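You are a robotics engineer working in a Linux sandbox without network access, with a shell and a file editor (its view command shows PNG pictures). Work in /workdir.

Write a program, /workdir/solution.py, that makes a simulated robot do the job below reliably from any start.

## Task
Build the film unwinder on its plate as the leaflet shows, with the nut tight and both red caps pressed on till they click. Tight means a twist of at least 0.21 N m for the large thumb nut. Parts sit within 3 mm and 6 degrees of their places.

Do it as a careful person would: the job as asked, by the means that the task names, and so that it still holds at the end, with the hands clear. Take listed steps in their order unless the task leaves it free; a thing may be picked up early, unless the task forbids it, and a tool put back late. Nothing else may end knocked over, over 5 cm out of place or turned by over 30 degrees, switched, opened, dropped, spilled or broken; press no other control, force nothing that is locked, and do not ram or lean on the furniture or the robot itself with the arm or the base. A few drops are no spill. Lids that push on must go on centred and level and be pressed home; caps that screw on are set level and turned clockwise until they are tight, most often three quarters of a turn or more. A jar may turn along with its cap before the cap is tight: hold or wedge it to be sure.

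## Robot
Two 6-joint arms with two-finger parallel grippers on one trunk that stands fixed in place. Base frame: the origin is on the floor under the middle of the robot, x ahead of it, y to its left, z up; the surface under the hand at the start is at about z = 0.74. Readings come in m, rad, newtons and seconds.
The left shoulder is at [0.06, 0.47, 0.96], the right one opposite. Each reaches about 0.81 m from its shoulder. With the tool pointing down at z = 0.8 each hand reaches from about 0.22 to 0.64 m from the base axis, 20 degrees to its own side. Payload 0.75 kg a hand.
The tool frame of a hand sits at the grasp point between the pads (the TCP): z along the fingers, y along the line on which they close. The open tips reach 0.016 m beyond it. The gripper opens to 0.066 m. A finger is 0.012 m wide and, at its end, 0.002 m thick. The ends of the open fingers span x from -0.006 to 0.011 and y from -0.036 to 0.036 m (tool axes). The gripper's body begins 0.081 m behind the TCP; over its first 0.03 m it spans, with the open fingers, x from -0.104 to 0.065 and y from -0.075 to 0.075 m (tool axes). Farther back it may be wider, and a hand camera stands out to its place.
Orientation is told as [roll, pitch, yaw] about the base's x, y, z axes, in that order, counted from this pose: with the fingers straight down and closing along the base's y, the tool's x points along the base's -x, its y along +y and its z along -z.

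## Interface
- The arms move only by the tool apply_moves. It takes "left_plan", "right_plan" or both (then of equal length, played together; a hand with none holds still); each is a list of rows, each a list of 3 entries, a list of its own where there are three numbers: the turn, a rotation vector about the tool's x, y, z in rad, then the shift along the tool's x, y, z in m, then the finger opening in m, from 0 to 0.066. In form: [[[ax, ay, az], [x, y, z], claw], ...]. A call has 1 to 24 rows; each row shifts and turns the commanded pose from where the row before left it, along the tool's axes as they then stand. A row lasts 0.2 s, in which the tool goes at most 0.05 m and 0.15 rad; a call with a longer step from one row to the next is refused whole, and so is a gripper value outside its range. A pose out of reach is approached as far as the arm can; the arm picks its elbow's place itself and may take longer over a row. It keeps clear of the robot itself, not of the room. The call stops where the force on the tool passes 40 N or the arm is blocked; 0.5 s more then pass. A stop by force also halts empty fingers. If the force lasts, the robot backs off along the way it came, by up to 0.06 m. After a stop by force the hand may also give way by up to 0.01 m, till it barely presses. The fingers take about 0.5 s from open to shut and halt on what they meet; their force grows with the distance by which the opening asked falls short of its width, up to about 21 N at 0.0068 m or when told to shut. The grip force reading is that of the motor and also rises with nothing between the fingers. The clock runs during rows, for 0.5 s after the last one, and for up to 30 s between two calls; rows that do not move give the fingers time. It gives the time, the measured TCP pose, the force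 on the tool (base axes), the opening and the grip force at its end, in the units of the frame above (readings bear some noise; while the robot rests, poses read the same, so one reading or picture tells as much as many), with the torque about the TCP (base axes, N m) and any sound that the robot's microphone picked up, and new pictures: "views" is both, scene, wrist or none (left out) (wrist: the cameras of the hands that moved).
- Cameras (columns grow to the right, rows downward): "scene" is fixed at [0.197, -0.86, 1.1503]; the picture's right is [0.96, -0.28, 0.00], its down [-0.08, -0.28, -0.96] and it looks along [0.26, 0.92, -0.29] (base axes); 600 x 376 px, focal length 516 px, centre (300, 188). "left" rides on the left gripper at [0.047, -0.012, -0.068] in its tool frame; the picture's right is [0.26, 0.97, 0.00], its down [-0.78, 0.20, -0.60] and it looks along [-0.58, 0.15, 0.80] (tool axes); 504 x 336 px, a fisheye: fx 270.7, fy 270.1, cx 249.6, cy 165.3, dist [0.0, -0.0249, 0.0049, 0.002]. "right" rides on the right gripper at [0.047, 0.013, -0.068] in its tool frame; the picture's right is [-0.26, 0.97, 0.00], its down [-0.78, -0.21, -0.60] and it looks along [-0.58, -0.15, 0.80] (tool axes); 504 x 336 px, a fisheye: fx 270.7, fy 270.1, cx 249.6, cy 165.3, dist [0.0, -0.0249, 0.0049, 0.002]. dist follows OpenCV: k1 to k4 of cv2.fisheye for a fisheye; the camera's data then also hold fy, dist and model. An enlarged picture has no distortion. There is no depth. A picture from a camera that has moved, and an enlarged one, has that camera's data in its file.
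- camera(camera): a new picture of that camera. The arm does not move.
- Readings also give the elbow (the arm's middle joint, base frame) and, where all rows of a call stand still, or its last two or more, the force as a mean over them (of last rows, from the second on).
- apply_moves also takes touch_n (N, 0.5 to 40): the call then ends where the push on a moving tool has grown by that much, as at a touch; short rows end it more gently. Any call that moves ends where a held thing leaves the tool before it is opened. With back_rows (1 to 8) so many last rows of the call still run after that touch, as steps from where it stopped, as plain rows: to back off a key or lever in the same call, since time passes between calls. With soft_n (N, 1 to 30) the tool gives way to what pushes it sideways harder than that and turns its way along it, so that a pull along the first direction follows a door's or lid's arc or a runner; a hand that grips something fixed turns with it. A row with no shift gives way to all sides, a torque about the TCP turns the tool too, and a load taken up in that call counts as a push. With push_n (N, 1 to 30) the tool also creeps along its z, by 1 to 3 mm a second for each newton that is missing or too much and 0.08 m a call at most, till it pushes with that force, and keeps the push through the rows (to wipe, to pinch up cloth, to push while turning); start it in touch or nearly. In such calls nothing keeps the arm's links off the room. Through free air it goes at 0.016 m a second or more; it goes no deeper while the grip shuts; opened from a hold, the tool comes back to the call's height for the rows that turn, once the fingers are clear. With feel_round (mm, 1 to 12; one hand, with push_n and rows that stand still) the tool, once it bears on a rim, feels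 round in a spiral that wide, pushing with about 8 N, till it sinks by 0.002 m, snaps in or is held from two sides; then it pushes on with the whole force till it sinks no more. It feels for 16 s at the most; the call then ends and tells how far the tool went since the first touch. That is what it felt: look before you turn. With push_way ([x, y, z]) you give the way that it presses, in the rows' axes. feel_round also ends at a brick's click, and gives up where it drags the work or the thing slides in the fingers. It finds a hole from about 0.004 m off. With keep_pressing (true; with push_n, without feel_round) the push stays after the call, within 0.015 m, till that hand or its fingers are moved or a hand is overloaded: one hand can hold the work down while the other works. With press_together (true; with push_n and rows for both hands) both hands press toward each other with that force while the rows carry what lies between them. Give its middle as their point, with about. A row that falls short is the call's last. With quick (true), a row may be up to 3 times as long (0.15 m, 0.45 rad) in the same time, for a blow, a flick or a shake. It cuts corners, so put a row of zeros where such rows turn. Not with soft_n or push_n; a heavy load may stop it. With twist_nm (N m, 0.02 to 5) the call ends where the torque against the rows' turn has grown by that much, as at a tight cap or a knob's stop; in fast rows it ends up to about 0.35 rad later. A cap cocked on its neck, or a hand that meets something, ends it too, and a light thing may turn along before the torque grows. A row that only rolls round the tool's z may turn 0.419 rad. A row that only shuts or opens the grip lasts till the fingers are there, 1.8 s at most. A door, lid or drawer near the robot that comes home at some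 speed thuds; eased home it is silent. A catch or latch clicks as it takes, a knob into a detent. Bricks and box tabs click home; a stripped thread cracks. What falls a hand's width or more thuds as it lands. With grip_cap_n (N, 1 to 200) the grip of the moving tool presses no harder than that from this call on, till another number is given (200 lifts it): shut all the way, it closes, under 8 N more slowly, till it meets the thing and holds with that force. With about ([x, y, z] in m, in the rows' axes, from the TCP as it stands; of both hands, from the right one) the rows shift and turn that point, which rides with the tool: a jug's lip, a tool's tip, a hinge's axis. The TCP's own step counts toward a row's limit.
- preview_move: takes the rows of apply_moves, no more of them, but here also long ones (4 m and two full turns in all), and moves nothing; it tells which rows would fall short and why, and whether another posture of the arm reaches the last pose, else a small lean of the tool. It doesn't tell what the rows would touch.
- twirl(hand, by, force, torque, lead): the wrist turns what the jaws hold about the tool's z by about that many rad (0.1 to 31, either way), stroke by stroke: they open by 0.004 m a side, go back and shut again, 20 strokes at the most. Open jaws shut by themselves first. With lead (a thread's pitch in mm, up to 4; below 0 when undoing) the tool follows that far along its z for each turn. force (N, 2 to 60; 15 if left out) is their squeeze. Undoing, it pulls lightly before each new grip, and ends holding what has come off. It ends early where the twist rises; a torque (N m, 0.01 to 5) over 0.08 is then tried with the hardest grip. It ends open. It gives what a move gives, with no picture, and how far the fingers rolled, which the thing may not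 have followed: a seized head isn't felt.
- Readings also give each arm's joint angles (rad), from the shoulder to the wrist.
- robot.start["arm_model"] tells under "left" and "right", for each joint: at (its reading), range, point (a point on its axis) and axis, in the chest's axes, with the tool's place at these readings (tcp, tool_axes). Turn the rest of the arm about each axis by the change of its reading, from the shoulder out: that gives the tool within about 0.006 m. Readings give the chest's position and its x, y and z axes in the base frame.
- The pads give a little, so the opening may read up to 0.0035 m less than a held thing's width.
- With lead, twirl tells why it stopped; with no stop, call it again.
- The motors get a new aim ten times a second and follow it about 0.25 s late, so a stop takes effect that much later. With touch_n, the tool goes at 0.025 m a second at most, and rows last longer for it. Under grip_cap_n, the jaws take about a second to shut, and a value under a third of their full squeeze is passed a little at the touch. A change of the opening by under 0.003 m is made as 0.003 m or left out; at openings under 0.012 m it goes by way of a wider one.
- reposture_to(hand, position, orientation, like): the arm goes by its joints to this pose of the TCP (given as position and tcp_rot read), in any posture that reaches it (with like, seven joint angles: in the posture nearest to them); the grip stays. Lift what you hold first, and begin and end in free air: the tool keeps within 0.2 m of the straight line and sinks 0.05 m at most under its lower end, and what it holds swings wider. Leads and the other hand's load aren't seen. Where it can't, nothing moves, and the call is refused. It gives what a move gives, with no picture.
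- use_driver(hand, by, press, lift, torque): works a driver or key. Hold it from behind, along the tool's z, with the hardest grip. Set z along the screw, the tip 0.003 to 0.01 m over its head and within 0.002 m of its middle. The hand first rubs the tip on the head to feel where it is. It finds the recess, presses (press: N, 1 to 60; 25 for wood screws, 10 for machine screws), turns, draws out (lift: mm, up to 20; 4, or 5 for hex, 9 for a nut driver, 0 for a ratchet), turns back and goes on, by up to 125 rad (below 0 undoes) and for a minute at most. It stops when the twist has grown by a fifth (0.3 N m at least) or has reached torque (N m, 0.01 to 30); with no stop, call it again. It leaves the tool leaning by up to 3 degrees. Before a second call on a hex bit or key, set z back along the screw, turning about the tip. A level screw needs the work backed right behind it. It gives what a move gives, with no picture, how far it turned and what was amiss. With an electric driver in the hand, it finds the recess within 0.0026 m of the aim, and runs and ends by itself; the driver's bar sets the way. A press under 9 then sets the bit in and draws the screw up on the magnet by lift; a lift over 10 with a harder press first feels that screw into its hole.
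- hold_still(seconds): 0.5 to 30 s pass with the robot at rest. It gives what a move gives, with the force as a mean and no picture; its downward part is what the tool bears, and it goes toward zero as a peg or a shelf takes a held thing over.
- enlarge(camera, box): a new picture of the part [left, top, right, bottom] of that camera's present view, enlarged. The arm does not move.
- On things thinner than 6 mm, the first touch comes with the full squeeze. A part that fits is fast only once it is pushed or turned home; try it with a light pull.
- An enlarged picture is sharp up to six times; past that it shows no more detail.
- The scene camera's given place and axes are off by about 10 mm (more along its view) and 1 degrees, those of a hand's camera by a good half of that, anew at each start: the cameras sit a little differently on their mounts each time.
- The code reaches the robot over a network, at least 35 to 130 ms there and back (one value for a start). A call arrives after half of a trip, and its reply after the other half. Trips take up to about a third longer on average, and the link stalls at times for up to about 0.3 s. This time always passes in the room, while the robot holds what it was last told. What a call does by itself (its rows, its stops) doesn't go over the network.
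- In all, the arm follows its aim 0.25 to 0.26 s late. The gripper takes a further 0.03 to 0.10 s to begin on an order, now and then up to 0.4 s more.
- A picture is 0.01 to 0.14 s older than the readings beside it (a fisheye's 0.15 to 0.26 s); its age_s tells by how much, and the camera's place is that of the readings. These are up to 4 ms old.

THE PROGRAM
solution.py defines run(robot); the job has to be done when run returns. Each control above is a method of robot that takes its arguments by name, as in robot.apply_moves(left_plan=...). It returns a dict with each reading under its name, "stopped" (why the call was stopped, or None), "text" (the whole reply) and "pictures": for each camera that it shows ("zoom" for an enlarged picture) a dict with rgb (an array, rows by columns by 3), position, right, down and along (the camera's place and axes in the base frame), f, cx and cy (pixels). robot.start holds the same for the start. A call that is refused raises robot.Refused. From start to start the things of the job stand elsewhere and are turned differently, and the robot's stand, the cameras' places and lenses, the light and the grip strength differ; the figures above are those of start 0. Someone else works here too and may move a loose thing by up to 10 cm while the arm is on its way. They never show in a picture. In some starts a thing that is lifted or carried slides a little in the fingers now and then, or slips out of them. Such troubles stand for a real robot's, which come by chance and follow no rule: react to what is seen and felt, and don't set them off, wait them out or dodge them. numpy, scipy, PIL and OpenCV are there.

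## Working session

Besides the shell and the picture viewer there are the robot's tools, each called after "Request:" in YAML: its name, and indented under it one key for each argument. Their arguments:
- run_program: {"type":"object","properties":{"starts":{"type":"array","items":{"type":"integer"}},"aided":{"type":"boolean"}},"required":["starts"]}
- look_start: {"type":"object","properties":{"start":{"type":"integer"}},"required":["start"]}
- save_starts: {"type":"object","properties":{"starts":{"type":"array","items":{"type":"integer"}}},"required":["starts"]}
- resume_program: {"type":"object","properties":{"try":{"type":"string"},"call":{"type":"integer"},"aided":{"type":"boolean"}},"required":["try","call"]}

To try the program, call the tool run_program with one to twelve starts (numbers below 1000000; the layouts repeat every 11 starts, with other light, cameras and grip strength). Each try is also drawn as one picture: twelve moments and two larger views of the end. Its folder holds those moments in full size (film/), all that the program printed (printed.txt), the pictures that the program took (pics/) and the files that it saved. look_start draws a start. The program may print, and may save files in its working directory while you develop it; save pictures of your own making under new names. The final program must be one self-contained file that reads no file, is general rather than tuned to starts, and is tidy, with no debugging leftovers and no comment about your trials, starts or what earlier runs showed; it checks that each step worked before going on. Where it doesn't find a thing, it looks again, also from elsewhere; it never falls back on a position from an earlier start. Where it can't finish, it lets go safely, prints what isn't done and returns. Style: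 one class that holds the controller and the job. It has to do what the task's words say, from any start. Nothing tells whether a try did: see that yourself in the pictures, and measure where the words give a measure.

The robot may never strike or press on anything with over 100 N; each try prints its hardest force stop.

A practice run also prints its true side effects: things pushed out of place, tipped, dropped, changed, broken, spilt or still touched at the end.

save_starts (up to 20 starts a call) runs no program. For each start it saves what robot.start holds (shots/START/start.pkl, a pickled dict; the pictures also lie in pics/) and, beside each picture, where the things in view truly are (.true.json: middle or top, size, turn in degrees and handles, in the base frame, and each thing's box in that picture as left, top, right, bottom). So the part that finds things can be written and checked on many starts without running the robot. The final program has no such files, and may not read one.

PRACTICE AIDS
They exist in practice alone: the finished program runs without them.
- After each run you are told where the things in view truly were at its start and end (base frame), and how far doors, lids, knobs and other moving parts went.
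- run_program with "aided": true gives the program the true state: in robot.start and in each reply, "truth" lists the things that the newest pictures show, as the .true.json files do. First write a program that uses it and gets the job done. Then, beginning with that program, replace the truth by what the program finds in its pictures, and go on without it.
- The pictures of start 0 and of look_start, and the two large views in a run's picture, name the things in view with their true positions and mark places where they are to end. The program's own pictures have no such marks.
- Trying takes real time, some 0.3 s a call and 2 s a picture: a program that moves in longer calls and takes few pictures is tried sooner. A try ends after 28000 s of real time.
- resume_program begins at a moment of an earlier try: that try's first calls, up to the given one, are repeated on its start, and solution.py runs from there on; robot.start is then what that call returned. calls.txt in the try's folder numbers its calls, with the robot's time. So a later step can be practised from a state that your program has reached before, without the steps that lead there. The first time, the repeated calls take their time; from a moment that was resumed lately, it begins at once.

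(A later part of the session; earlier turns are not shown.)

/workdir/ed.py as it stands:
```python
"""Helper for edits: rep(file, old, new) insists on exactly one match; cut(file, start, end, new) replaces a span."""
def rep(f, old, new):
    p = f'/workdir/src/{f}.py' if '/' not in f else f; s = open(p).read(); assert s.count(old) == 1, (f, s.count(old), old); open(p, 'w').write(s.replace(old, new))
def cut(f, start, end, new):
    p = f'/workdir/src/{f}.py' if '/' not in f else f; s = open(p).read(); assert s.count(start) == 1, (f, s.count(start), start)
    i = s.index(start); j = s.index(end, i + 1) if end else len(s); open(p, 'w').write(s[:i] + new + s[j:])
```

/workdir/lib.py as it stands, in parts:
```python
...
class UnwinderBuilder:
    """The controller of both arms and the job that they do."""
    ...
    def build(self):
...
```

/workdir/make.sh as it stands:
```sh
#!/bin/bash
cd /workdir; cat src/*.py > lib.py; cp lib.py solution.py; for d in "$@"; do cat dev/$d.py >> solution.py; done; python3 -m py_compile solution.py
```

```bash
cd /workdir; cat src/g_job.py src/h_hand.py
```

```text
    # ----------------------------------------------------------------------------------------------- survey

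    def look_at(self, arm, place, radius):
        """A close picture of a place."""
        local = carried(inverse(self.tool(arm) @ self.true_mount(arm, arm.calibration)), place)
        middle = FISHEYE_CENTRE + FISHEYE_FOCAL * np.arctan2(np.hypot(*local[:2]), local[2]) * unit(local[:2])
        half = min(FISHEYE_FOCAL * np.arctan2(radius, np.linalg.norm(local)), 200)
        middle = np.clip(middle, 30, 2 * FISHEYE_CENTRE - 30)
        room = np.minimum(np.minimum(middle, 2 * FISHEYE_CENTRE - middle), half)
        return self.look(arm, np.r_[middle - room, middle + room])

    def hidden(self, view, points, but=None):
        """Which points are hidden in a view by the fingers, by parts other than the given one, or by its post."""
        hidden = behind_fingers(view, points)
        if but is not None:
            foot = self.seat(but, 0)
            hidden |= behind_cylinder(view.camera[:3, 3] - foot, points - foot, 4.5 * MM, 0, self.top_of(but))
        for part in self.parts:
            if part is not but and part.frame is not None:
                frame = view.tool @ part.held if part is view.arm.load else part.frame
                hidden |= behind_placed_part(view, part.kind, frame, points, 1.5 * MM)
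        return hidden

    def rise(self, arm, height):
        """Straight up, unless the tool is that high already."""
        tool = self.tool(arm)
        if tool[2, 3] < height - 5 * MM:
            self.glide(arm, [raised(tool, height - tool[2, 3])])

    def park(self, arm):
        if not arm.parked:
            self.rise(arm, 0.93)
            self.glide(arm, [pose((0.27, 0.35 * arm.side, 1.0), tool_axes(-0.4 * arm.side, 0))], 0.045)
            arm.parked = True

    def engage(self, arm):
        """Clears the bench for one arm."""
        for other in self.arms.values():
            if other is not arm:
                self.park(other)
        arm.parked = False

    def overview(self, shift):
        """Pictures of the whole bench from both hands."""
        views = []
        for arm in sorted(self.arms.values(), key=lambda each: each.parked):
            self.rise(arm, 0.93)
            for x, lean in ((0.3, 0.0), (0.44, 0.1)):
                place = (x + shift[0], 0.15 * arm.side - 0.05 + shift[1], 1.04)
                self.glide(arm, [pose(place, tool_axes(-0.1 * arm.side, lean))], 0.045, FULL_OPENING)
                views.append(self.look(arm, (70, 0, 430, 200)))
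            arm.parked = False
        return views

    def locate_plate(self, views):
        """Finds the plate's outline in the overview, and from close by which way round it lies."""
        for view in views:
            self.sight_fingers(view)
        score, guess, view = max((find_plate(self.locate(view), BENCH_AREA) + (view,) for view in views),
                                 key=lambda each: each[0])
        if score < 0.5:
            return False
        guess = self.fit_plate(view, guess, (16, 8, 4)).frame
        for arm in sorted(self.arms.values(), key=lambda each: np.linalg.norm(guess[:3, 3] - each.shoulder)):
            view = self.view_plate(arm, guess, *PLATE_VIEWS[0])
            frame, side = find_black_mark(view, self.fit_plate(view, guess, (40, 20, 10, 5, 3)).frame)
            if frame is not None:
                self.black_side = side
                self.plate = turned_to(np.r_[frame[:2, 3], TABLE + PLATE_THICKNESS], bearing(frame[:3, 0]))
                if self.sight_plate(view, frame, (8, 4, 3)):
                    return True
                self.plate = self.black_side = None
        return False

    def view_plate(self, arm, plate, turn, lean, height, opening):
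        self.engage(arm)
        axes = tool_axes(bearing(plate[:3, 3] - arm.shoulder) + turn, lean)
        sight = unit(axes @ (-0.22, 0, 1))
        goal = holding(arm.mount[:3, 3], axes, plate[:3, 3] + sight * (height + 0.06 - plate[2, 3]) / sight[2])
        self.glide(arm, [raised(goal, height - goal[2, 3])], opening=opening)
        view = self.look(arm, (85, 0, 415, 240))
        self.sight_fingers(view)
        return view

    def calibrate_arm(self, arm):
        views = []
        for posture in PLATE_VIEWS + PLATE_VIEWS:
            view = self.view_plate(arm, self.plate, *posture)
            if self.sight_plate(view, self.plate, (40, 20, 10, 5, 3)):
                views.append(view)
            if len(views) == len(PLATE_VIEWS):
                return views
        raise Mishap(f"the {arm.hand} arm could not be calibrated on the plate")

    def take_stock(self, views):
        """Finds the loose parts in the views, and maps what else stands on the bench.

        A place counts less where it adjoins something large, or where a closer look has already failed.
        A part that the views don't show keeps the place at which it was last seen.
        """
        views = [self.locate(view) for view in views]
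        covered = covered_cells(views)
        _, labels, blobs, _ = cv2.connectedComponentsWithStats(np.uint8(covered))
        areas = np.where(covered, blobs[labels, cv2.CC_STAT_AREA], 0) * CELL ** 2
        wanting, found = [part for part in self.parts if not part.fitted], []
        for kind in {part.kind.name: part.kind for part in wanting}.values():
            found += [(score, frame, kind) for score, frame in find_parts(views, kind, BENCH_AREA)]
            found += [(0.55, part.frame, kind) for part in wanting if part.kind is kind and part.frame is not None]

        def merit(score, frame, kind):
            doubts = sum(name == kind.name and apart(frame, at) < 15 * MM for name, at in self.mistaken)
            joined = areas[cell_of(frame[:3, 3])] > 12 * kind.radius * (kind.radius + kind.height)
            return (score - 0.25 * joined + 4 * kind.radius) / (1 + doubts)

        for part in wanting:
            part.frame = None
        for _, frame, kind in sorted(found, key=lambda each: -merit(*each)):
            part = next((part for part in wanting if part.kind is kind and part.frame is None), None)
            clear = all(apart(frame, other.frame) > max(other.kind.radius, kind.radius)
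                        for other in self.parts if other.frame is not None)
            if part is not None and clear and frame[0, 3] > PLATFORM_EDGE and not self.on_plate(frame[:3, 3]):
                part.frame = frame
        self.clutter = np.full(covered.shape, TABLE, np.float32)
        self.clutter = clutter_heights(covered & (cv2.dilate(self.heights(), disc_of(10 * MM)) < TABLE + MM))

    def on_plate(self, place):
        return (np.abs(carried(inverse(self.plate), place)[:2]) < PLATE_HALF).all()

    def heights(self, but=None, post=None):
        """A map of how high things stand, without one part and the post that it goes on."""
        heights = self.clutter.copy()
        heights[:cell_of((PLATFORM_EDGE - 4 * MM, 0))[0]] = PLATFORM_TOP
        corners = carried(self.plate, np.array([(-1, -1, 0), (1, -1, 0), (1, 1, 0), (-1, 1, 0)]) * (*PLATE_HALF, 0))
        cv2.fillConvexPoly(heights, np.int32(cell_of(corners)[::-1]).T.copy(), float(self.plate[2, 3]))
        for at, top in [(SPINDLE_AT, SPINDLE_TOP)] + [(at, POST_TOP) for at in POSTS_AT]:
            if at != post:
                add_cylinder(heights, carried(self.plate, (*at, 0)), 5 * MM, self.plate[2, 3] + top)
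        for part in self.parts:
            if part is not but and part.frame is not None and not (part.fitted and part.post == post):
                for radius, _, top in part.kind.solid:
                    add_cylinder(heights, part.frame[:3, 3], radius, part.frame[2, 3] + top)
        return heights

    def survey(self):
        """Finds the plate and the parts, and calibrates both arms."""
        for shift in SURVEY_SHIFTS:
            views = self.overview(shift)
            if self.locate_plate(views):
                break
        else:
            raise Mishap("the plate was not found")
        for arm in sorted(self.arms.values(), key=lambda each: each.parked):
            views += self.calibrate_arm(arm)
        black, white = POSTS_AT[self.black_side], POSTS_AT[1 - self.black_side]
        steps = [(WASHER, SPINDLE_AT, 0), (HUB, SPINDLE_AT, 8), (ROLL, SPINDLE_AT, 11), (DISC, SPINDLE_AT, 41),
                 (NUT, SPINDLE_AT, 63.5), (WHITE_ROLLER, white, 0), (BLACK_ROLLER, black, 0),
                 (CAP, white, 45), (CAP, black, 45)]
        self.parts = [SimpleNamespace(kind=kind, post=post, level=level * MM, frame=None, held=None, tries=[],
                                      twists=[], clicked=False, fitted=False) for kind, post, level in steps]
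        self.take_stock(views)
        return True

    # --------------------------------------------------------------------------------------------- handling

    def seat(self, part, level=None):
        """The place on a part's post at a level over the plate; without one, where the part is to come to rest."""
        return carried(self.plate, (*part.post, part.level if level is None else level))

    def from_seat(self, part, frame):
        """How far a frame lies beside a part's seat, and how far above."""
        offset = frame[:3, 3] - self.seat(part)
        return np.linalg.norm(offset[:2]), offset[2]

    def costs(self, part, place, post=None):
        top = self.plate[2, 3] + SPINDLE_TOP + 8 * MM if post else CARRY_HEIGHT
        return grip_costs(self.arms.values(), part.kind, place, max(top - place[2], 0), self.heights(part, post))

    def free_places(self, part):
        room = cv2.distanceTransform(np.uint8(self.heights(part) < TABLE + MM), cv2.DIST_L2, 5) * CELL
        places = np.array([(x, y, TABLE) for x in np.arange(0.29, 0.5, 0.02) for y in np.arange(-0.3, 0.21, 0.02)])
        places = places[room[cell_of(places)] > part.kind.radius + 15 * MM]
        return places[::len(places) // 30 + 1]

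    def plan(self, part):
        """How to take a part to its seat or, if no one grip reaches both, to a free place on the way."""
        taking, leaving = self.costs(part, part.frame[:3, 3]), self.costs(part, self.seat(part), part.post)
        if part.kind is NUT:
            leaving = {way: np.max([np.roll(row, shift) for shift in range(7)], axis=0) for way, row in leaving.items()}
        for tried in part.tries:
            discourage(taking, tried.way, tried.taking)
            discourage(leaving, tried.way, tried.leaving)
        best = best_transfer(taking, leaving)
        best.stop = None
        if best.cost > RELAY_COST + 1:
            for stop in self.free_places(part):
                between = self.costs(part, stop)
                first = best_transfer(taking, between)
                first.cost, first.stop = first.cost + best_transfer(between, leaving).cost + RELAY_COST, stop
                best = min(best, first, key=lambda each: each.cost)
        if not np.isfinite(best.cost):
            self.doubt(part, "is out of reach")
        return best

    def doubt(self, part, reason):
        self.mistaken.append((part.kind.name, part.frame))
        part.frame = None
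        raise Mishap(f"the {part.kind.name} {reason}")

    def lower(self, arm, goal, point, step, slack=0.0):
        """Lowers the tool onto the goal, steering a point of it on the way. False if it meets something first.

        Sideways misses within the slack are left alone: there a post does the guiding.
        The lowest pose is kept as the arm's touch.
        """
        if apart(self.within_reach(arm, goal), goal) > MM:
            raise Mishap(f"the {arm.hand} arm does not reach that far")
        free, easy = [FRICTION_PUSH] * 2, (arm.aim, arm.way)
        for _ in range(40):
            miss, arm.touch = self.miss(arm, goal, point), self.tool(arm)
            if miss[2] > -0.5 * MM:
                return True
            off = np.linalg.norm(miss[:2]) + 1e-9
            down = min(step, max(-0.5 * miss[2], 1.5 * MM))
            self.correct(arm, np.r_[0.6 * miss[:2] * max(1 - slack / off, 0), -down, 0.6 * miss[3:]], point)
            push = self.force(arm)[2] - np.median(free)
            sank = self.miss(arm, goal, point)[2] - miss[2] > 0.5 * down
            if push > (2.5 * TOUCH if sank else TOUCH):
                break
            if sank and push < TOUCH:
                free.append(self.force(arm)[2])
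                easy = (arm.aim, arm.way)
        arm.touch = self.tool(arm)
        self.ease_off(arm, *easy)
        return False

    def peck(self, arm, goal, point):
        """Lifts a part off what it touched, sets it down again over the goal and rubs it round. True if it sinks."""
        easy, level = (arm.aim, arm.way), carried(arm.touch, point)[2]
        over = np.r_[self.miss(arm, goal, point)[:2], level - carried(self.tool(arm), point)[2]]
        shifts = [(over[2] + 3 * MM) * UP] + [over + height * MM * UP for height in (3, 3, 1, -1, -2)]
        shifts += list(arc_edge(over - 3 * MM * UP, 0.9 * MM, 8, None)[0]) + [over - 3 * MM * UP]
        self.follow(arm, [arm.angles + self.fine_step(arm, shift, point) for shift in shifts])
        if carried(self.tool(arm), point)[2] < level - 1.2 * MM:
            return True
        self.ease_off(arm, *easy)
        return False

    def best_fit(self, view, part, guesses, spread, span):
        """The best fit of a part from a number of guesses; a very good one ends the search."""
        fits = []
        for guess, reach in [(guess, reach) for guess in guesses for reach in (span, 0)]:
            fits.append(fit_part(view, part.kind, guess, spread, reach, lambda points: self.hidden(view, points, part)))
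            if fits[-1].share > 0.85:
                break
        fit = max(fits, key=lambda each: each.share * min(each.count, 60))
        return fit.frame if fit.share > 0.55 and fit.count > 35 else None

    def measure(self, arm, part):
        """Finds a standing part in a close picture, to a fraction of a millimetre."""
        kind, (x, y) = part.kind, part.frame[:2, 3]
        view = self.look_at(arm, carried(part.frame, (0, 0, kind.height / 2)), kind.radius + kind.height / 2 + 25 * MM)
        found = find_parts([view], kind, (x - 0.09, x + 0.09, y - 0.09, y + 0.09))
        guesses = [part.frame] + [frame for _, frame in found if np.linalg.norm(frame[:2, 3] - (x, y)) < 0.03]
        frame = self.best_fit(view, part, guesses, [0.01, 0.01, 0.003, 0.015, 0.015, 0.001], 10 * MM)
        if frame is None:
            self.doubt(part, "is not where it was seen")
        part.frame = pose(frame[:3, 3])

    def inspect(self, arm, part, level):
        """Looks for a part on its post, first near a level. True if it is there."""
        kind = part.kind
        view = self.look_at(arm, self.seat(part, level + kind.height / 2), kind.radius + kind.height / 2 + 25 * MM)
        levels = [level, *np.arange(part.level, self.top_of(part) + MM, 7 * MM)]
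        part.frame = self.best_fit(view, part, [pose(self.seat(part, each)) for each in levels],
                                   [0.002, 0.002, 0.004, 0.05, 0.05, 0.001], 5 * MM)
        return self.on_post(part)

    def on_post(self, part):
        return part.frame is not None and self.from_seat(part, part.frame)[0] < 5 * MM

    @staticmethod
    def top_of(part):
        return SPINDLE_TOP if part.post == SPINDLE_AT else POST_TOP

    def approach(self, arm, part, grip, heading):
        """Measures a part from a safe height and from just above, and goes down round it with open fingers."""
        pad, over = (0, 0, TIP_Z), part.kind.depth + 22 * MM

        def goal(height=0.0):
            return turned_to(part.frame[:3, 3] + height * UP, heading) @ grip

        self.engage(arm)
        self.rise(arm, TRAVEL_HEIGHT)
        height = max(TRAVEL_HEIGHT - goal()[2, 3], over + 15 * MM)
        self.glide(arm, [goal() @ pose((0, 0, height / goal()[2, 2]))], 0.045, FULL_OPENING)
        self.measure(arm, part)
        self.glide(arm, [goal(height), goal(over + 8 * MM)], opening=finger_gap(part.kind))
        self.settle(arm, goal(over), pad, 3 * MM, 4 * MM, 4 * MM)
        self.measure(arm, part)
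        self.settle(arm, goal(over - 8 * MM), pad, 1.5 * MM, 3 * MM, 8 * MM)
        self.lower(arm, goal(), pad, 6 * MM)
        if self.miss(arm, goal(), pad)[2] < -3 * MM:
            self.clutter = grown(self.clutter)
            raise Mishap(f"the hand met something at the {part.kind.name}")
        self.settle(arm, goal(), pad, 1.0 * MM, 3 * MM, 3 * MM, 4)

    def grip(self, arm, part, grip, heading):
        self.set_opening(arm, part.kind.width - SQUEEZE)
        arm.load, part.held = part, inverse(self.tool(arm)) @ turned_to(part.frame[:3, 3], heading)
        part.held[1, 3] = inverse(grip)[1, 3]
        self.check_hold(arm)

    def holds(self, arm):
        return abs(self.width(arm) + 1.5 * MM - arm.load.kind.width) < 3 * MM

    def check_hold(self, arm):
        if not self.holds(arm):
            raise Mishap(f"the {arm.load.kind.name} is not held")

    def held_frame(self, arm):
        return self.tool(arm) @ arm.load.held

    def is_seated(self, arm):
        """Whether the held part is so far down its post that it may be let go."""
        beside, above = self.from_seat(arm.load, self.held_frame(arm))
        return beside < 3 * MM and above < MM and (arm.load.clicked or arm.load.kind is not CAP)

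    def lift(self, arm, height=CARRY_HEIGHT):
        """Raises the held part's foot to a height."""
        self.rise(arm, self.tool(arm)[2, 3] + height - self.held_frame(arm)[2, 3])
        self.check_hold(arm)

    def gauge(self, arm):
        """Measures how the part sits between the fingers. False if it can't be made out."""
        part, kind = arm.load, arm.load.kind
        view = self.look_at(arm, carried(self.held_frame(arm), (0, 0, kind.height / 2)),
                            kind.radius + kind.height / 2 + 12 * MM)
        self.check_hold(arm)
        pad = pose((np.mean(TIP_X), 0, TIP_Z - 4 * MM))
        slides = [pose((x * MM, 0, z * MM), rotation([0, turn, 0])) for x, z, turn in SLIDES]
        frame = self.best_fit(view, part, [view.tool @ pad @ slide @ inverse(pad) @ part.held for slide in slides],
                              [0.003] * 3 + [0.06, 0.06, 0.001], 4 * MM)
        if frame is not None:
            part.held = inverse(view.tool) @ frame
        return frame is not None

    def carrying(self, arm, place, heading):
        """The tool pose that stands the held part upright at a place."""
        return turned_to(place, heading) @ inverse(arm.load.held)

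    def carry(self, arm, place, heading):
        self.glide(arm, [self.carrying(arm, np.r_[place[:2], max(CARRY_HEIGHT, place[2])], heading)])
        if place[2] < CARRY_HEIGHT - 0.03:
            self.glide(arm, [self.carrying(arm, place + 8 * MM * UP, heading)])
        self.settle(arm, self.carrying(arm, place, heading), arm.load.held[:3, 3], 2 * MM, 4 * MM, 5 * MM)
        self.check_hold(arm)

    def let_go(self, arm):
        part, arm.load = arm.load, None
        part.frame = pose((self.tool(arm) @ part.held)[:3, 3])
        self.set_opening(arm, finger_gap(part.kind) - 2 * MM)

    def withdraw(self, arm):
        tool = self.tool(arm)
        self.glide(arm, [raised(tool, 8 * MM), raised(tool, 30 * MM)], 0.01)

    def put_down(self, arm, place, heading):
        self.carry(arm, place + 15 * MM * UP, heading)
        self.gauge(arm)
        goal = self.within_reach(arm, self.carrying(arm, place - 15 * MM * UP, heading))
        self.lower(arm, goal, arm.load.held[:3, 3], 4 * MM)
        self.let_go(arm)
        self.withdraw(arm)

    def thread_on(self, arm, part, heading):
        """Lowers the held part over its post until it rests at its level."""
        hover = self.top_of(part) + 13 * MM
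        for _ in range(3):
            self.lift(arm, self.seat(part, hover)[2])
            self.carry(arm, self.seat(part, hover), heading)
            self.sight_plate(self.look_at(arm, self.plate[:3, 3], 0.13), self.plate, (8, 4, 3))
            if not self.gauge(arm):
                raise Mishap(f"the {part.kind.name} sits badly in the fingers")
            goal = self.carrying(arm, self.seat(part, hover), heading)
            self.settle(arm, goal, part.held[:3, 3], MM, 10 * MM, 7 * MM, 6)
            if self.work_down(arm, part, heading):
                return
        raise Mishap(f"the {part.kind.name} does not go on")

    def work_down(self, arm, part, heading):
        """Lowers a part past the post's tip and shoulder, pecking round where it catches. True at its level."""
        foot, deepest = part.held[:3, 3], part.level - 4 * MM
        guided = max(self.top_of(part) - 18 * MM, deepest)

        def over(axis, level):
            return self.carrying(arm, np.r_[axis[:2], self.plate[2, 3] + level], heading)

        for index in range(PECKS):
            axis = self.seat(part) + rotation(2.4 * index * UP) @ (0.8 * MM * np.sqrt(max(index - 1, 0)), 0, 0)
            if index == 0 or self.peck(arm, over(axis, 0), foot):
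                if self.lower(arm, over(axis, guided), foot, 2.5 * MM, 0.2 * MM):
                    self.lower(arm, over(self.held_frame(arm)[:3, 3], deepest), foot, 5 * MM, MM)
                self.check_hold(arm)
                beside, above = self.from_seat(part, arm.touch @ part.held)
                if above < (5 if part.kind is CAP else 2.5) * MM:
                    return beside < 5 * MM
        return False
```

```bash
cd /workdir; cat src/i_fast.py; cat dev/log.py
```

```text
    # -------------------------------------------------------------------------------------------- fastening

    def snapped(self, since):
        return any(word in sound for sound in self.sounds[since:] for word in ("snap", "click"))

    def press_cap(self, arm, cap, since):
        """Pushes the held cap down, step by step, until it is heard to click."""
        easy = (arm.aim, arm.way)
        for _ in range(20):
            if self.snapped(since) or self.force(arm)[2] > CAP_PUSH:
                break
            self.correct(arm, np.r_[-1.5 * MM * UP, 0, 0, 0], cap.held[:3, 3])
        self.ease_off(arm, *easy)
        cap.clicked = self.snapped(since)
        if not cap.clicked:
            raise Mishap("the red cap did not click")

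    def start_nut(self, arm, nut, heading):
        """Turns the held nut into the thread, keeping it centred and lightly pressed."""
        foot, place = nut.held[:3, 3], self.seat(nut, self.held_frame(arm)[2, 3] - self.plate[2, 3])
        for turned in np.arange(0.1, 0.95, 0.1):
            miss = self.miss(arm, self.carrying(arm, place, heading - turned), foot)
            miss[2] = np.clip((self.force(arm)[2] - FRICTION_PUSH - 3) * 0.25 * MM, -1.5 * MM, 1.5 * MM)
            self.correct(arm, miss * (0.6, 0.6, 1, 1, 1, 1), foot)
        if not self.is_seated(arm):
            raise Mishap("the thumb nut did not take the thread")

    def swing(self, arm, place, grip, first, last):
        """Turns the hand about the spindle from one heading to another."""
        headings = np.linspace(first, last, int(abs(first - last) / 0.098) + 2)[1:]
        self.glide(arm, [turned_to(place, heading) @ grip for heading in headings])

    @staticmethod
    def is_tight(nut):
        """Whether the twists felt show it, despite their noise: the lower they are, the more of them it takes."""
        return any(np.sum(np.array(nut.twists) > twist) >= count for twist, count in ((HARD, 1), (FIRM, 3), (TIGHT, 8)))

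    def wring(self, arm, nut, place, grip, stroke):
        """One stroke in short steps, till the nut is tight or the fingers skid round it. Gives the last heading."""
        headings = np.linspace(stroke.first, stroke.last, int((stroke.first - stroke.last) / 0.15) + 2)
        for first, last in zip(headings, headings[1:]):
            self.swing(arm, place, grip, first, last)
            nut.twists.append(self.twist(arm))
            skidded = apart(self.tool(arm), turned_to(place, last) @ grip) > 4.5 * MM
            if self.is_tight(nut) or skidded and max(nut.twists[-3:]) > TIGHT / 1.5:
                break
        return last

    def tighten(self, nut):
        """Runs the nut down stroke by stroke, measuring it between them, until it is down and tight."""
        stroke = best_stroke(self.costs(nut, self.seat(nut, NUT_SEAT), nut.post))
        if stroke is None:
            raise Mishap("there is no room to turn the thumb nut")
        arm, grip, pad = self.arms[stroke.hand], grip_pose(NUT, stroke.lean, 0), (0, 0, TIP_Z)
        advance = PITCH * (stroke.first - stroke.last) / (2 * np.pi)
        self.approach(arm, nut, grip, stroke.first)
        levels = []
        while len(levels) < 20 * MM / advance:
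            levels.append(nut.frame[2, 3] - self.plate[2, 3])
            place, heading = self.seat(nut, levels[-1]), stroke.last
            self.grip(arm, nut, grip, stroke.first)
            if levels[-1] > NUT_SEAT + advance + 0.8 * MM:
                self.swing(arm, place - MM * UP, grip, stroke.first, stroke.last)
            else:
                heading = self.wring(arm, nut, place, grip, stroke)
            self.let_go(arm)
            if self.is_tight(nut):
                return self.withdraw(arm)
            self.swing(arm, place, grip, heading, stroke.first)
            self.settle(arm, turned_to(place, stroke.first) @ grip, pad, 1.5 * MM, 3 * MM, 4 * MM, 4)
            if not self.inspect(arm, nut, levels[-1]):
                raise Mishap("the thumb nut left the spindle")
        raise Mishap("the thumb nut does not get tight")

    # ---------------------------------------------------------------------------------------------- the job

    def search(self, part):
        """Looks for a part on its post, then over the whole bench from several places."""
        if part.held is not None:
            arm = min(self.arms.values(), key=lambda each: np.linalg.norm(self.seat(part) - each.shoulder))
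            self.view_plate(arm, self.plate, *PLATE_VIEWS[0])
            if self.inspect(arm, part, part.level):
                return
        self.searches += 1
        self.take_stock(self.overview(SURVEY_SHIFTS[self.searches % len(SURVEY_SHIFTS)]))
        if part.frame is None:
            raise Mishap(f"the {part.kind.name} was not found")

    def mount(self, part):
        """Takes a part to its post, or to a free place on the way there."""
        plan = self.plan(part)
        hand, lean, side = plan.way
        arm, grip = self.arms[hand], grip_pose(part.kind, lean, side)
        part.tries.append(plan)
        self.approach(arm, part, grip, plan.taking)
        self.grip(arm, part, grip, plan.taking)
        self.lift(arm)
        if plan.stop is not None:
            return self.put_down(arm, plan.stop, plan.leaving)
        since = len(self.sounds)
        self.thread_on(arm, part, plan.leaving)
        if part.kind is NUT:
            self.start_nut(arm, part, plan.leaving)
        elif part.kind is CAP:
            self.press_cap(arm, part, since)
        self.let_go(arm)
        self.withdraw(arm)
        if not self.inspect(arm, part, part.level):
            raise Mishap(f"the {part.kind.name} is not seen on its post")

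    def is_home(self, part):
        """Whether a part was last seen down on its seat and, if it is a cap, was heard to click."""
        down = self.on_post(part) and self.from_seat(part, part.frame)[1] < 2.5 * MM
        return down and (part.clicked or part.kind is not CAP)

    def advance(self, part):
        """Does what a part needs next. True once it is fitted."""
        if part.fitted:
            return True
        if part.frame is None:
            self.search(part)
        elif part.kind is NUT and self.on_post(part):
            self.tighten(part)
            part.fitted = True
        elif self.is_home(part):
            part.frame, part.fitted = pose(self.seat(part)), True
        else:
            self.mount(part)
        return part.fitted

    def unload(self, arm):
        """Frees a hand of its part: where it is, if it is seated or has slipped, else at a free place."""
        part = arm.load
        if not self.holds(arm):
            self.let_go(arm)
            part.frame = None
        elif self.is_seated(arm) or part.kind is NUT and self.on_post(part):
            self.let_go(arm)
        else:
            self.lift(arm)
            self.regain(arm)
            rows = [(self.costs(part, place)[part.tries[-1].way], place) for place in self.free_places(part)]
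            if not rows:
                raise Mishap(f"there is no free place for the {part.kind.name}")
            row, place = min(rows, key=lambda each: each[0].min())
            self.put_down(arm, place, HEADINGS[row.argmin()])

    def recover(self):
        """After a mishap, empties both hands and takes them up into free air."""
        for arm in self.arms.values():
            if arm.load is not None:
                self.unload(arm)
            self.rise(arm, TRAVEL_HEIGHT + 0.02)
            self.regain(arm)

    def persist(self, step):
        """Repeats a step until it says that it is done, recovering from mishaps. Gives up after too many."""
        mishaps, upset = [], False
        for _ in range(4 * MISHAPS):
            try:
                if upset:
                    self.recover()
                    upset = False
                if step():
                    return
            except Mishap as mishap:
                print(f"Mishap: {mishap}.")
                mishaps.append(mishap)
                upset = True
                if len(mishaps) >= MISHAPS:
                    raise
        raise Mishap("the work makes no progress")

    def clear_hands(self):
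        self.recover()
        for arm in self.arms.values():
            self.park(arm)
        return True

    def build(self):
        try:
            self.persist(self.survey)
            for part in self.parts:
                self.persist(partial(self.advance, part))
            print("The film unwinder is built.")
        except Mishap as mishap:
            missing = [part.kind.name for part in self.parts if not part.fitted] or ["all parts"]
            print(f"Giving up: {mishap}. Not fitted: {', '.join(missing)}.")
        try:
            self.persist(self.clear_hands)
        except Mishap as mishap:
            print(f"The hands could not be parked: {mishap}.")


def run(robot):
    UnwinderBuilder(robot).build()

import pickle, time, traceback, builtins, os
np.set_printoptions(linewidth=220, suppress=True, precision=1)
OUT = open('log.txt', 'w')
def P(*a): builtins.print(*a, file=OUT, flush=True)
def print(*a): P('>>>', NCALL[0], *a); builtins.print(NCALL[0], *a)
NCALL = [0]; KEYS = set(); VIEWS = []; TRUTH = [None]
class Counted:
    def __init__(s, r): s.r = r; s.start = r.start; s.Refused = r.Refused; KEYS.update(r.start)
    def __getattr__(s, n):
        f = getattr(s.r, n)
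        def g(**k):
            NCALL[0] += 1
            out = f(**k)
            if out.get('truth'): TRUTH[0] = out['truth']
            new = [x for x in out if x not in KEYS and not any(w in x for w in ('joints allow', 'mean force', 'times; it', 'stops so far', 'truth'))]
            if new or out.get('stopped'): P('   !!', NCALL[0], n, {x: out[x] for x in new}, out.get('stopped'))
            return out
        return g
def traced(name, show=None):
    f = getattr(UnwinderBuilder, name)
    def g(self, *a, **k):
        n0 = NCALL[0]; r = f(self, *a, **k)
        P(f'[{n0}-{NCALL[0]} t={self.reading["clock"]:.0f}] {name}', r if isinstance(r, (bool, np.bool_, float, str)) else '', show(self, r, *a, **k) if show else '')
        return r
    setattr(UnwinderBuilder, name, g)
def onp(s, p): return carried(inverse(s.plate), p) * 1e3
_correct = UnwinderBuilder.correct
def correct(self, arm, miss, point, *a, **k):
    p0 = carried(self.tool(arm), point); r = _correct(self, arm, miss, point, *a, **k); p = carried(self.tool(arm), point)
    P('      c', NCALL[0], 'ask', miss[:3] * 1e3, 'got', (p - p0) * 1e3, 'at', onp(self, p), 'F', self.force(arm), 'lead', (arm.aim - arm.angles) * 1e3, 'w %.1f' % (self.width(arm) * 1e3))
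    return r
UnwinderBuilder.correct = correct
_look = UnwinderBuilder.look
def look(self, arm, box):
    v = _look(self, arm, box); v.call = NCALL[0]; VIEWS.append(v); return v
UnwinderBuilder.look = look
_fit_part = fit_part
def fit_part(view, kind, guess, *a, **k):
    f = _fit_part(view, kind, guess, *a, **k)
    if f.share * min(f.count, 60) >= getattr(view, 'best', 0): view.fit = (kind.name, guess, f.frame); view.best = f.share * min(f.count, 60)
    P('    fit', NCALL[0], kind.name, 'share %.2f n %d' % (f.share, f.count), 'moved', gap(f.frame, guess) * 1e3, 'tilt', f.frame[:2, 2] * 1e3); return f
_fit_plate = UnwinderBuilder.fit_plate
def fit_plate(self, view, guess, spans):
    f = _fit_plate(self, view, guess, spans); P('    plate', NCALL[0], view.arm.hand, 'share %.2f n %d' % (f.share, f.count), 'moved', gap(f.frame, guess) * 1e3); return f
UnwinderBuilder.fit_plate = fit_plate
_best_stroke = best_stroke
def best_stroke(c): r = _best_stroke(c); P('stroke', {k: (np.round(v, 2) if isinstance(v, float) else v) for k, v in vars(r).items()}); return r
for n in ('settle', 'lower', 'peck'): traced(n, lambda s, r, arm, goal, point, *a, **k: s.miss(arm, goal, point) * 1e3)
traced('plan', lambda s, r, part: (part.kind.name, r.way[0], np.round([*r.way[1:], r.cost, r.taking, r.leaving], 2).tolist(), r.stop))
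traced('take_stock', lambda s, r, *a: [(p.kind.name, None if p.frame is None else np.round(p.frame[:3, 3] * 1e3).astype(int).tolist()) for p in s.parts])
traced('grip', lambda s, r, arm, *a: 'width %.1f force %.1f' % (s.width(arm) * 1e3, s.reading[arm.hand + '_grip_force']))
traced('inspect', lambda s, r, arm, part, *a: (part.kind.name, None if part.frame is None else onp(s, part.frame[:3, 3])))
traced('work_down', lambda s, r, arm, part, *a: (part.kind.name, onp(s, s.held_frame(arm)[:3, 3])))
traced('wring', lambda s, r, arm, nut, *a: (np.array(nut.twists[-14:]) * 100).round().astype(int).tolist())
traced('swing', lambda s, r, arm, place, grip, a, z: ('h %.2f' % z, onp(s, (s.tool(arm) @ inverse(grip))[:3, 3]), s.force(arm), 'tw %.2f Mz %.2f w %.1f' % (s.twist(arm), s.reading[arm.hand + '_moment'][2], s.width(arm) * 1e3)))
for n in ('thread_on', 'let_go', 'gauge', 'measure', 'survey', 'press_cap', 'start_nut', 'tighten', 'recover', 'put_down', 'search'): traced(n)
def save(b, name='state'):
    d = dict(vars(b)); d['robot'] = d['reading'] = None
    pickle.dump(d, open(f'{name}.pkl', 'wb'))
def dump():
    for v in VIEWS: v.image = np.uint8(v.image + .5); v.covers = [SimpleNamespace(kind=p.kind, frame=p.frame) for p in v.covers]
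    pickle.dump(VIEWS, open('views.pkl', 'wb'))
def restore(robot, path):
    b = UnwinderBuilder.__new__(UnwinderBuilder); r, rd = Counted(robot), (robot.start if 'left_position' in robot.start else robot.hold_still(seconds=.5)); KEYS.update(rd)
    vars(b).update(pickle.load(open(path, 'rb'))); b.robot, b.reading = r, rd
    for a in b.arms.values(): b.read_joints(a)
    K = {k.name: k for k in (WASHER, HUB, ROLL, DISC, NUT, WHITE_ROLLER, BLACK_ROLLER, CAP)}
    for p in b.parts: p.kind = K[p.kind.name]
    return b
_glide = UnwinderBuilder.glide
def glide(self, arm, goals, *a, **k):
    r = _glide(self, arm, goals, *a, **k)
    P('      g', NCALL[0], arm.hand[0], 'to', goals[-1][:3, 3] * 1e3, 'miss', self.miss(arm, goals[-1], (0, 0, 0)) * 1e3, 'lead', (arm.aim - arm.angles) * 1e3, 'q3 %.2f' % arm.angles[2], 'F', self.force(arm), 'edges', np.array(arm.edges) * 1e3)
    return r
UnwinderBuilder.glide = glide
_best_fit = UnwinderBuilder.best_fit
def best_fit(self, view, part, guesses, spread, span):
    view.task = dict(kind=part.kind.name, guesses=guesses, spread=spread, span=span, others=[(p.kind.name, view.tool @ p.held if p is view.arm.load else p.frame) for p in self.parts if p is not part and p.frame is not None], seat=self.seat(part), held=part is view.arm.load)
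    return _best_fit(self, view, part, guesses, spread, span)
UnwinderBuilder.best_fit = best_fit
_advance = UnwinderBuilder.advance
def advance(self, part):
    if part.fitted: return True
    save(self, f'at{NCALL[0]}'); P('ADVANCE', NCALL[0], part.kind.name); return _advance(self, part)
UnwinderBuilder.advance = advance
def run(robot):
    try:
        if os.path.exists('/workdir/dev/resume.txt'):
            path = open('/workdir/dev/resume.txt').read().strip(); b = restore(robot, '/workdir/runs/' + path); NCALL[0] = int(path.split('at')[-1][:-4]); b.build()
        else: UnwinderBuilder(Counted(robot)).build()
    except Exception: P(traceback.format_exc()); raise
    finally: dump()
```

```bash
cd /workdir; ./make.sh log && echo 029_start1111/at262.pkl > dev/resume.txt; ls runs/029_start1111; grep -n "ADVANCE" runs/029_start1111/log.txt
```

```text
at105.pkl
at153.pkl
at211.pkl
at262.pkl
at306.pkl
at323.pkl
at374.pkl
at48.pkl
at530.pkl
at589.pkl
at643.pkl
at689.pkl
at739.pkl
calls.txt
film
film.png
log.txt
pics
printed.txt
solution.py
views.pkl
34:ADVANCE 48 brake washer
101:ADVANCE 105 brake washer
102:ADVANCE 105 roll hub
178:ADVANCE 153 roll hub
179:ADVANCE 153 film roll
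259:ADVANCE 211 film roll
260:ADVANCE 211 clamp disc
342:ADVANCE 262 clamp disc
343:ADVANCE 262 thumb nut
400:ADVANCE 306 thumb nut
413:ADVANCE 323 thumb nut
471:ADVANCE 374 thumb nut
679:ADVANCE 530 white roller
743:ADVANCE 589 white roller
744:ADVANCE 589 black roller
809:ADVANCE 643 black roller
810:ADVANCE 643 red cap
866:ADVANCE 689 red cap
867:ADVANCE 689 red cap
926:ADVANCE 739 red cap
```

Request:
resume_program:
  try: "029_start1111"
  call: 262

```text
start 1111: the program ran to its end; ended at 969 s after 495 calls; force stops 0; side effects: none; picture: runs/030_start1111/film.png
truly, at the start (base frame, m): brake washer middle [0.625, -0.157, 0.744], turned 161.0 degrees; roll hub middle [0.28, -0.224, 0.756], turned -105.0 degrees; guard film roll middle [0.322, 0.089, 0.755], turned -88.0 degrees; clamp disc middle [0.248, -0.064, 0.747], turned -46.0 degrees; black guide roller middle [0.474, -0.236, 0.762], turned -136.0 degrees; white guide roller middle [0.625, -0.224, 0.762], turned -103.0 degrees; large thumb nut middle [0.367, -0.096, 0.747], turned 87.0 degrees; red end cap middle [0.524, -0.284, 0.747], turned -118.0 degrees; red end cap middle [0.606, -0.048, 0.747], turned -148.0 degrees; yellow lead middle [0.326, 0.179, 0.743]; yellow plug middle [0.451, 0.157, 0.746], turned 90.0 degrees; yellow plug middle [0.451, 0.201, 0.746], turned 90.0 degrees; blue lead middle [0.326, 0.267, 0.743]; blue plug middle [0.451, 0.245, 0.746], turned 90.0 degrees; red tape gun middle [0.409, -0.421, 0.769], turned 10.0 degrees; blue plug middle [0.451, 0.289, 0.746], turned 90.0 degrees
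truly, at the end (base frame, m): roll hub middle [0.48, -0.07, 0.772], turned -115.0 degrees; guard film roll middle [0.481, -0.069, 0.774], turned -96.0 degrees; clamp disc middle [0.48, -0.069, 0.796], turned -63.0 degrees; black guide roller middle [0.474, -0.236, 0.762], turned -136.0 degrees; white guide roller middle [0.625, -0.224, 0.762], turned -103.0 degrees; large thumb nut middle [0.367, -0.096, 0.747], turned 87.0 degrees; red end cap middle [0.524, -0.284, 0.747], turned -118.0 degrees; red end cap middle [0.606, -0.048, 0.747], turned -148.0 degrees; red lead middle [0.326, 0.355, 0.743]; blue lead middle [0.326, 0.267, 0.743]; red tape gun middle [0.409, -0.421, 0.769], turned 10.0 degrees; red plug middle [0.451, 0.333, 0.746], turned 90.0 degrees; red plug middle [0.451, 0.377, 0.746], turned 90.0 degrees; yellow lead middle [0.326, 0.179, 0.743]; blue plug middle [0.451, 0.289, 0.746], turned 90.0 degrees; white plug middle [0.451, 0.421, 0.746], turned 90.0 degrees
truly, parts that move: brown carton left bottom flap turns from 90 (shut) to 0 (open) degrees: 0 at the start, 0 to 0 on the way, 0 at the end; brown carton left wall turns from 90 (shut) to 0 (open) degrees: 2 at the start, 2 to 2 on the way, 2 at the end; brown carton front bottom flap turns from 90 (shut) to 0 (open) degrees: 0 at the start, 0 to 0 on the way, 0 at the end; brown carton left top flap turns from 90 (shut) to 0 (open) degrees: 0 at the start, 0 to 0 on the way, 0 at the end
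324 Mishap: the plate was not found.
386 Mishap: the plate was not found.
448 Mishap: the plate was not found.
510 Mishap: the plate was not found.
572 Mishap: the plate was not found.
634 Mishap: the plate was not found.
695 Mishap: the plate was not found.
756 Mishap: the plate was not found.
756 Giving up: the plate was not found. Not fitted: thumb nut, white roller, black roller, red cap, red cap.
```

```bash
cd /workdir; python3 - <<'E'
from ed import rep
rep('dev/log.py', "NCALL[0] = int(path.split('at')[-1][:-4]); b.build()", "NCALL[0] = int(path.split('at')[-1][:-4]); UnwinderBuilder.survey = lambda self: True; b.build()")
E
./make.sh log; rm -rf runs/030_*
```

```text
(no output)
```

Request:
resume_program:
  try: "029_start1111"
  call: 262

```text
start 1111: the program ran to its end; ended at 797 s after 434 calls; force stops 0; side effects: none; picture: runs/031_start1111/film.png
truly, at the start (base frame, m): brake washer middle [0.625, -0.157, 0.744], turned 161.0 degrees; roll hub middle [0.28, -0.224, 0.756], turned -105.0 degrees; guard film roll middle [0.322, 0.089, 0.755], turned -88.0 degrees; clamp disc middle [0.248, -0.064, 0.747], turned -46.0 degrees; black guide roller middle [0.474, -0.236, 0.762], turned -136.0 degrees; white guide roller middle [0.625, -0.224, 0.762], turned -103.0 degrees; large thumb nut middle [0.367, -0.096, 0.747], turned 87.0 degrees; red end cap middle [0.524, -0.284, 0.747], turned -118.0 degrees; red end cap middle [0.606, -0.048, 0.747], turned -148.0 degrees; yellow lead middle [0.326, 0.179, 0.743]; yellow plug middle [0.451, 0.157, 0.746], turned 90.0 degrees; yellow plug middle [0.451, 0.201, 0.746], turned 90.0 degrees; blue lead middle [0.326, 0.267, 0.743]; blue plug middle [0.451, 0.245,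 0.746], turned 90.0 degrees; red tape gun middle [0.409, -0.421, 0.769], turned 10.0 degrees; blue plug middle [0.451, 0.289, 0.746], turned 90.0 degrees
truly, at the end (base frame, m): roll hub middle [0.48, -0.07, 0.772], turned -115.0 degrees; guard film roll middle [0.481, -0.069, 0.774], turned -96.0 degrees; clamp disc middle [0.48, -0.069, 0.796], turned -63.0 degrees; black guide roller middle [0.447, -0.167, 0.77], turned -128.0 degrees; white guide roller middle [0.513, -0.167, 0.77], turned -95.0 degrees; large thumb nut middle [0.48, -0.07, 0.81], turned 79.0 degrees; red end cap middle [0.447, -0.167, 0.801], turned -100.0 degrees; red end cap middle [0.513, -0.167, 0.801], turned 126.0 degrees; red lead middle [0.326, 0.355, 0.743]; blue lead middle [0.326, 0.267, 0.743]; red tape gun middle [0.409, -0.421, 0.769], turned 10.0 degrees; yellow lead middle [0.326, 0.179, 0.743]; red plug middle [0.451, 0.333, 0.746], turned 90.0 degrees; red plug middle [0.451, 0.377, 0.746], turned 90.0 degrees; blue plug middle [0.451, 0.289, 0.746], turned 90.0 degrees; white plug middle [0.451, 0.421, 0.746], turned 90.0 degrees
693 The film unwinder is built.
```

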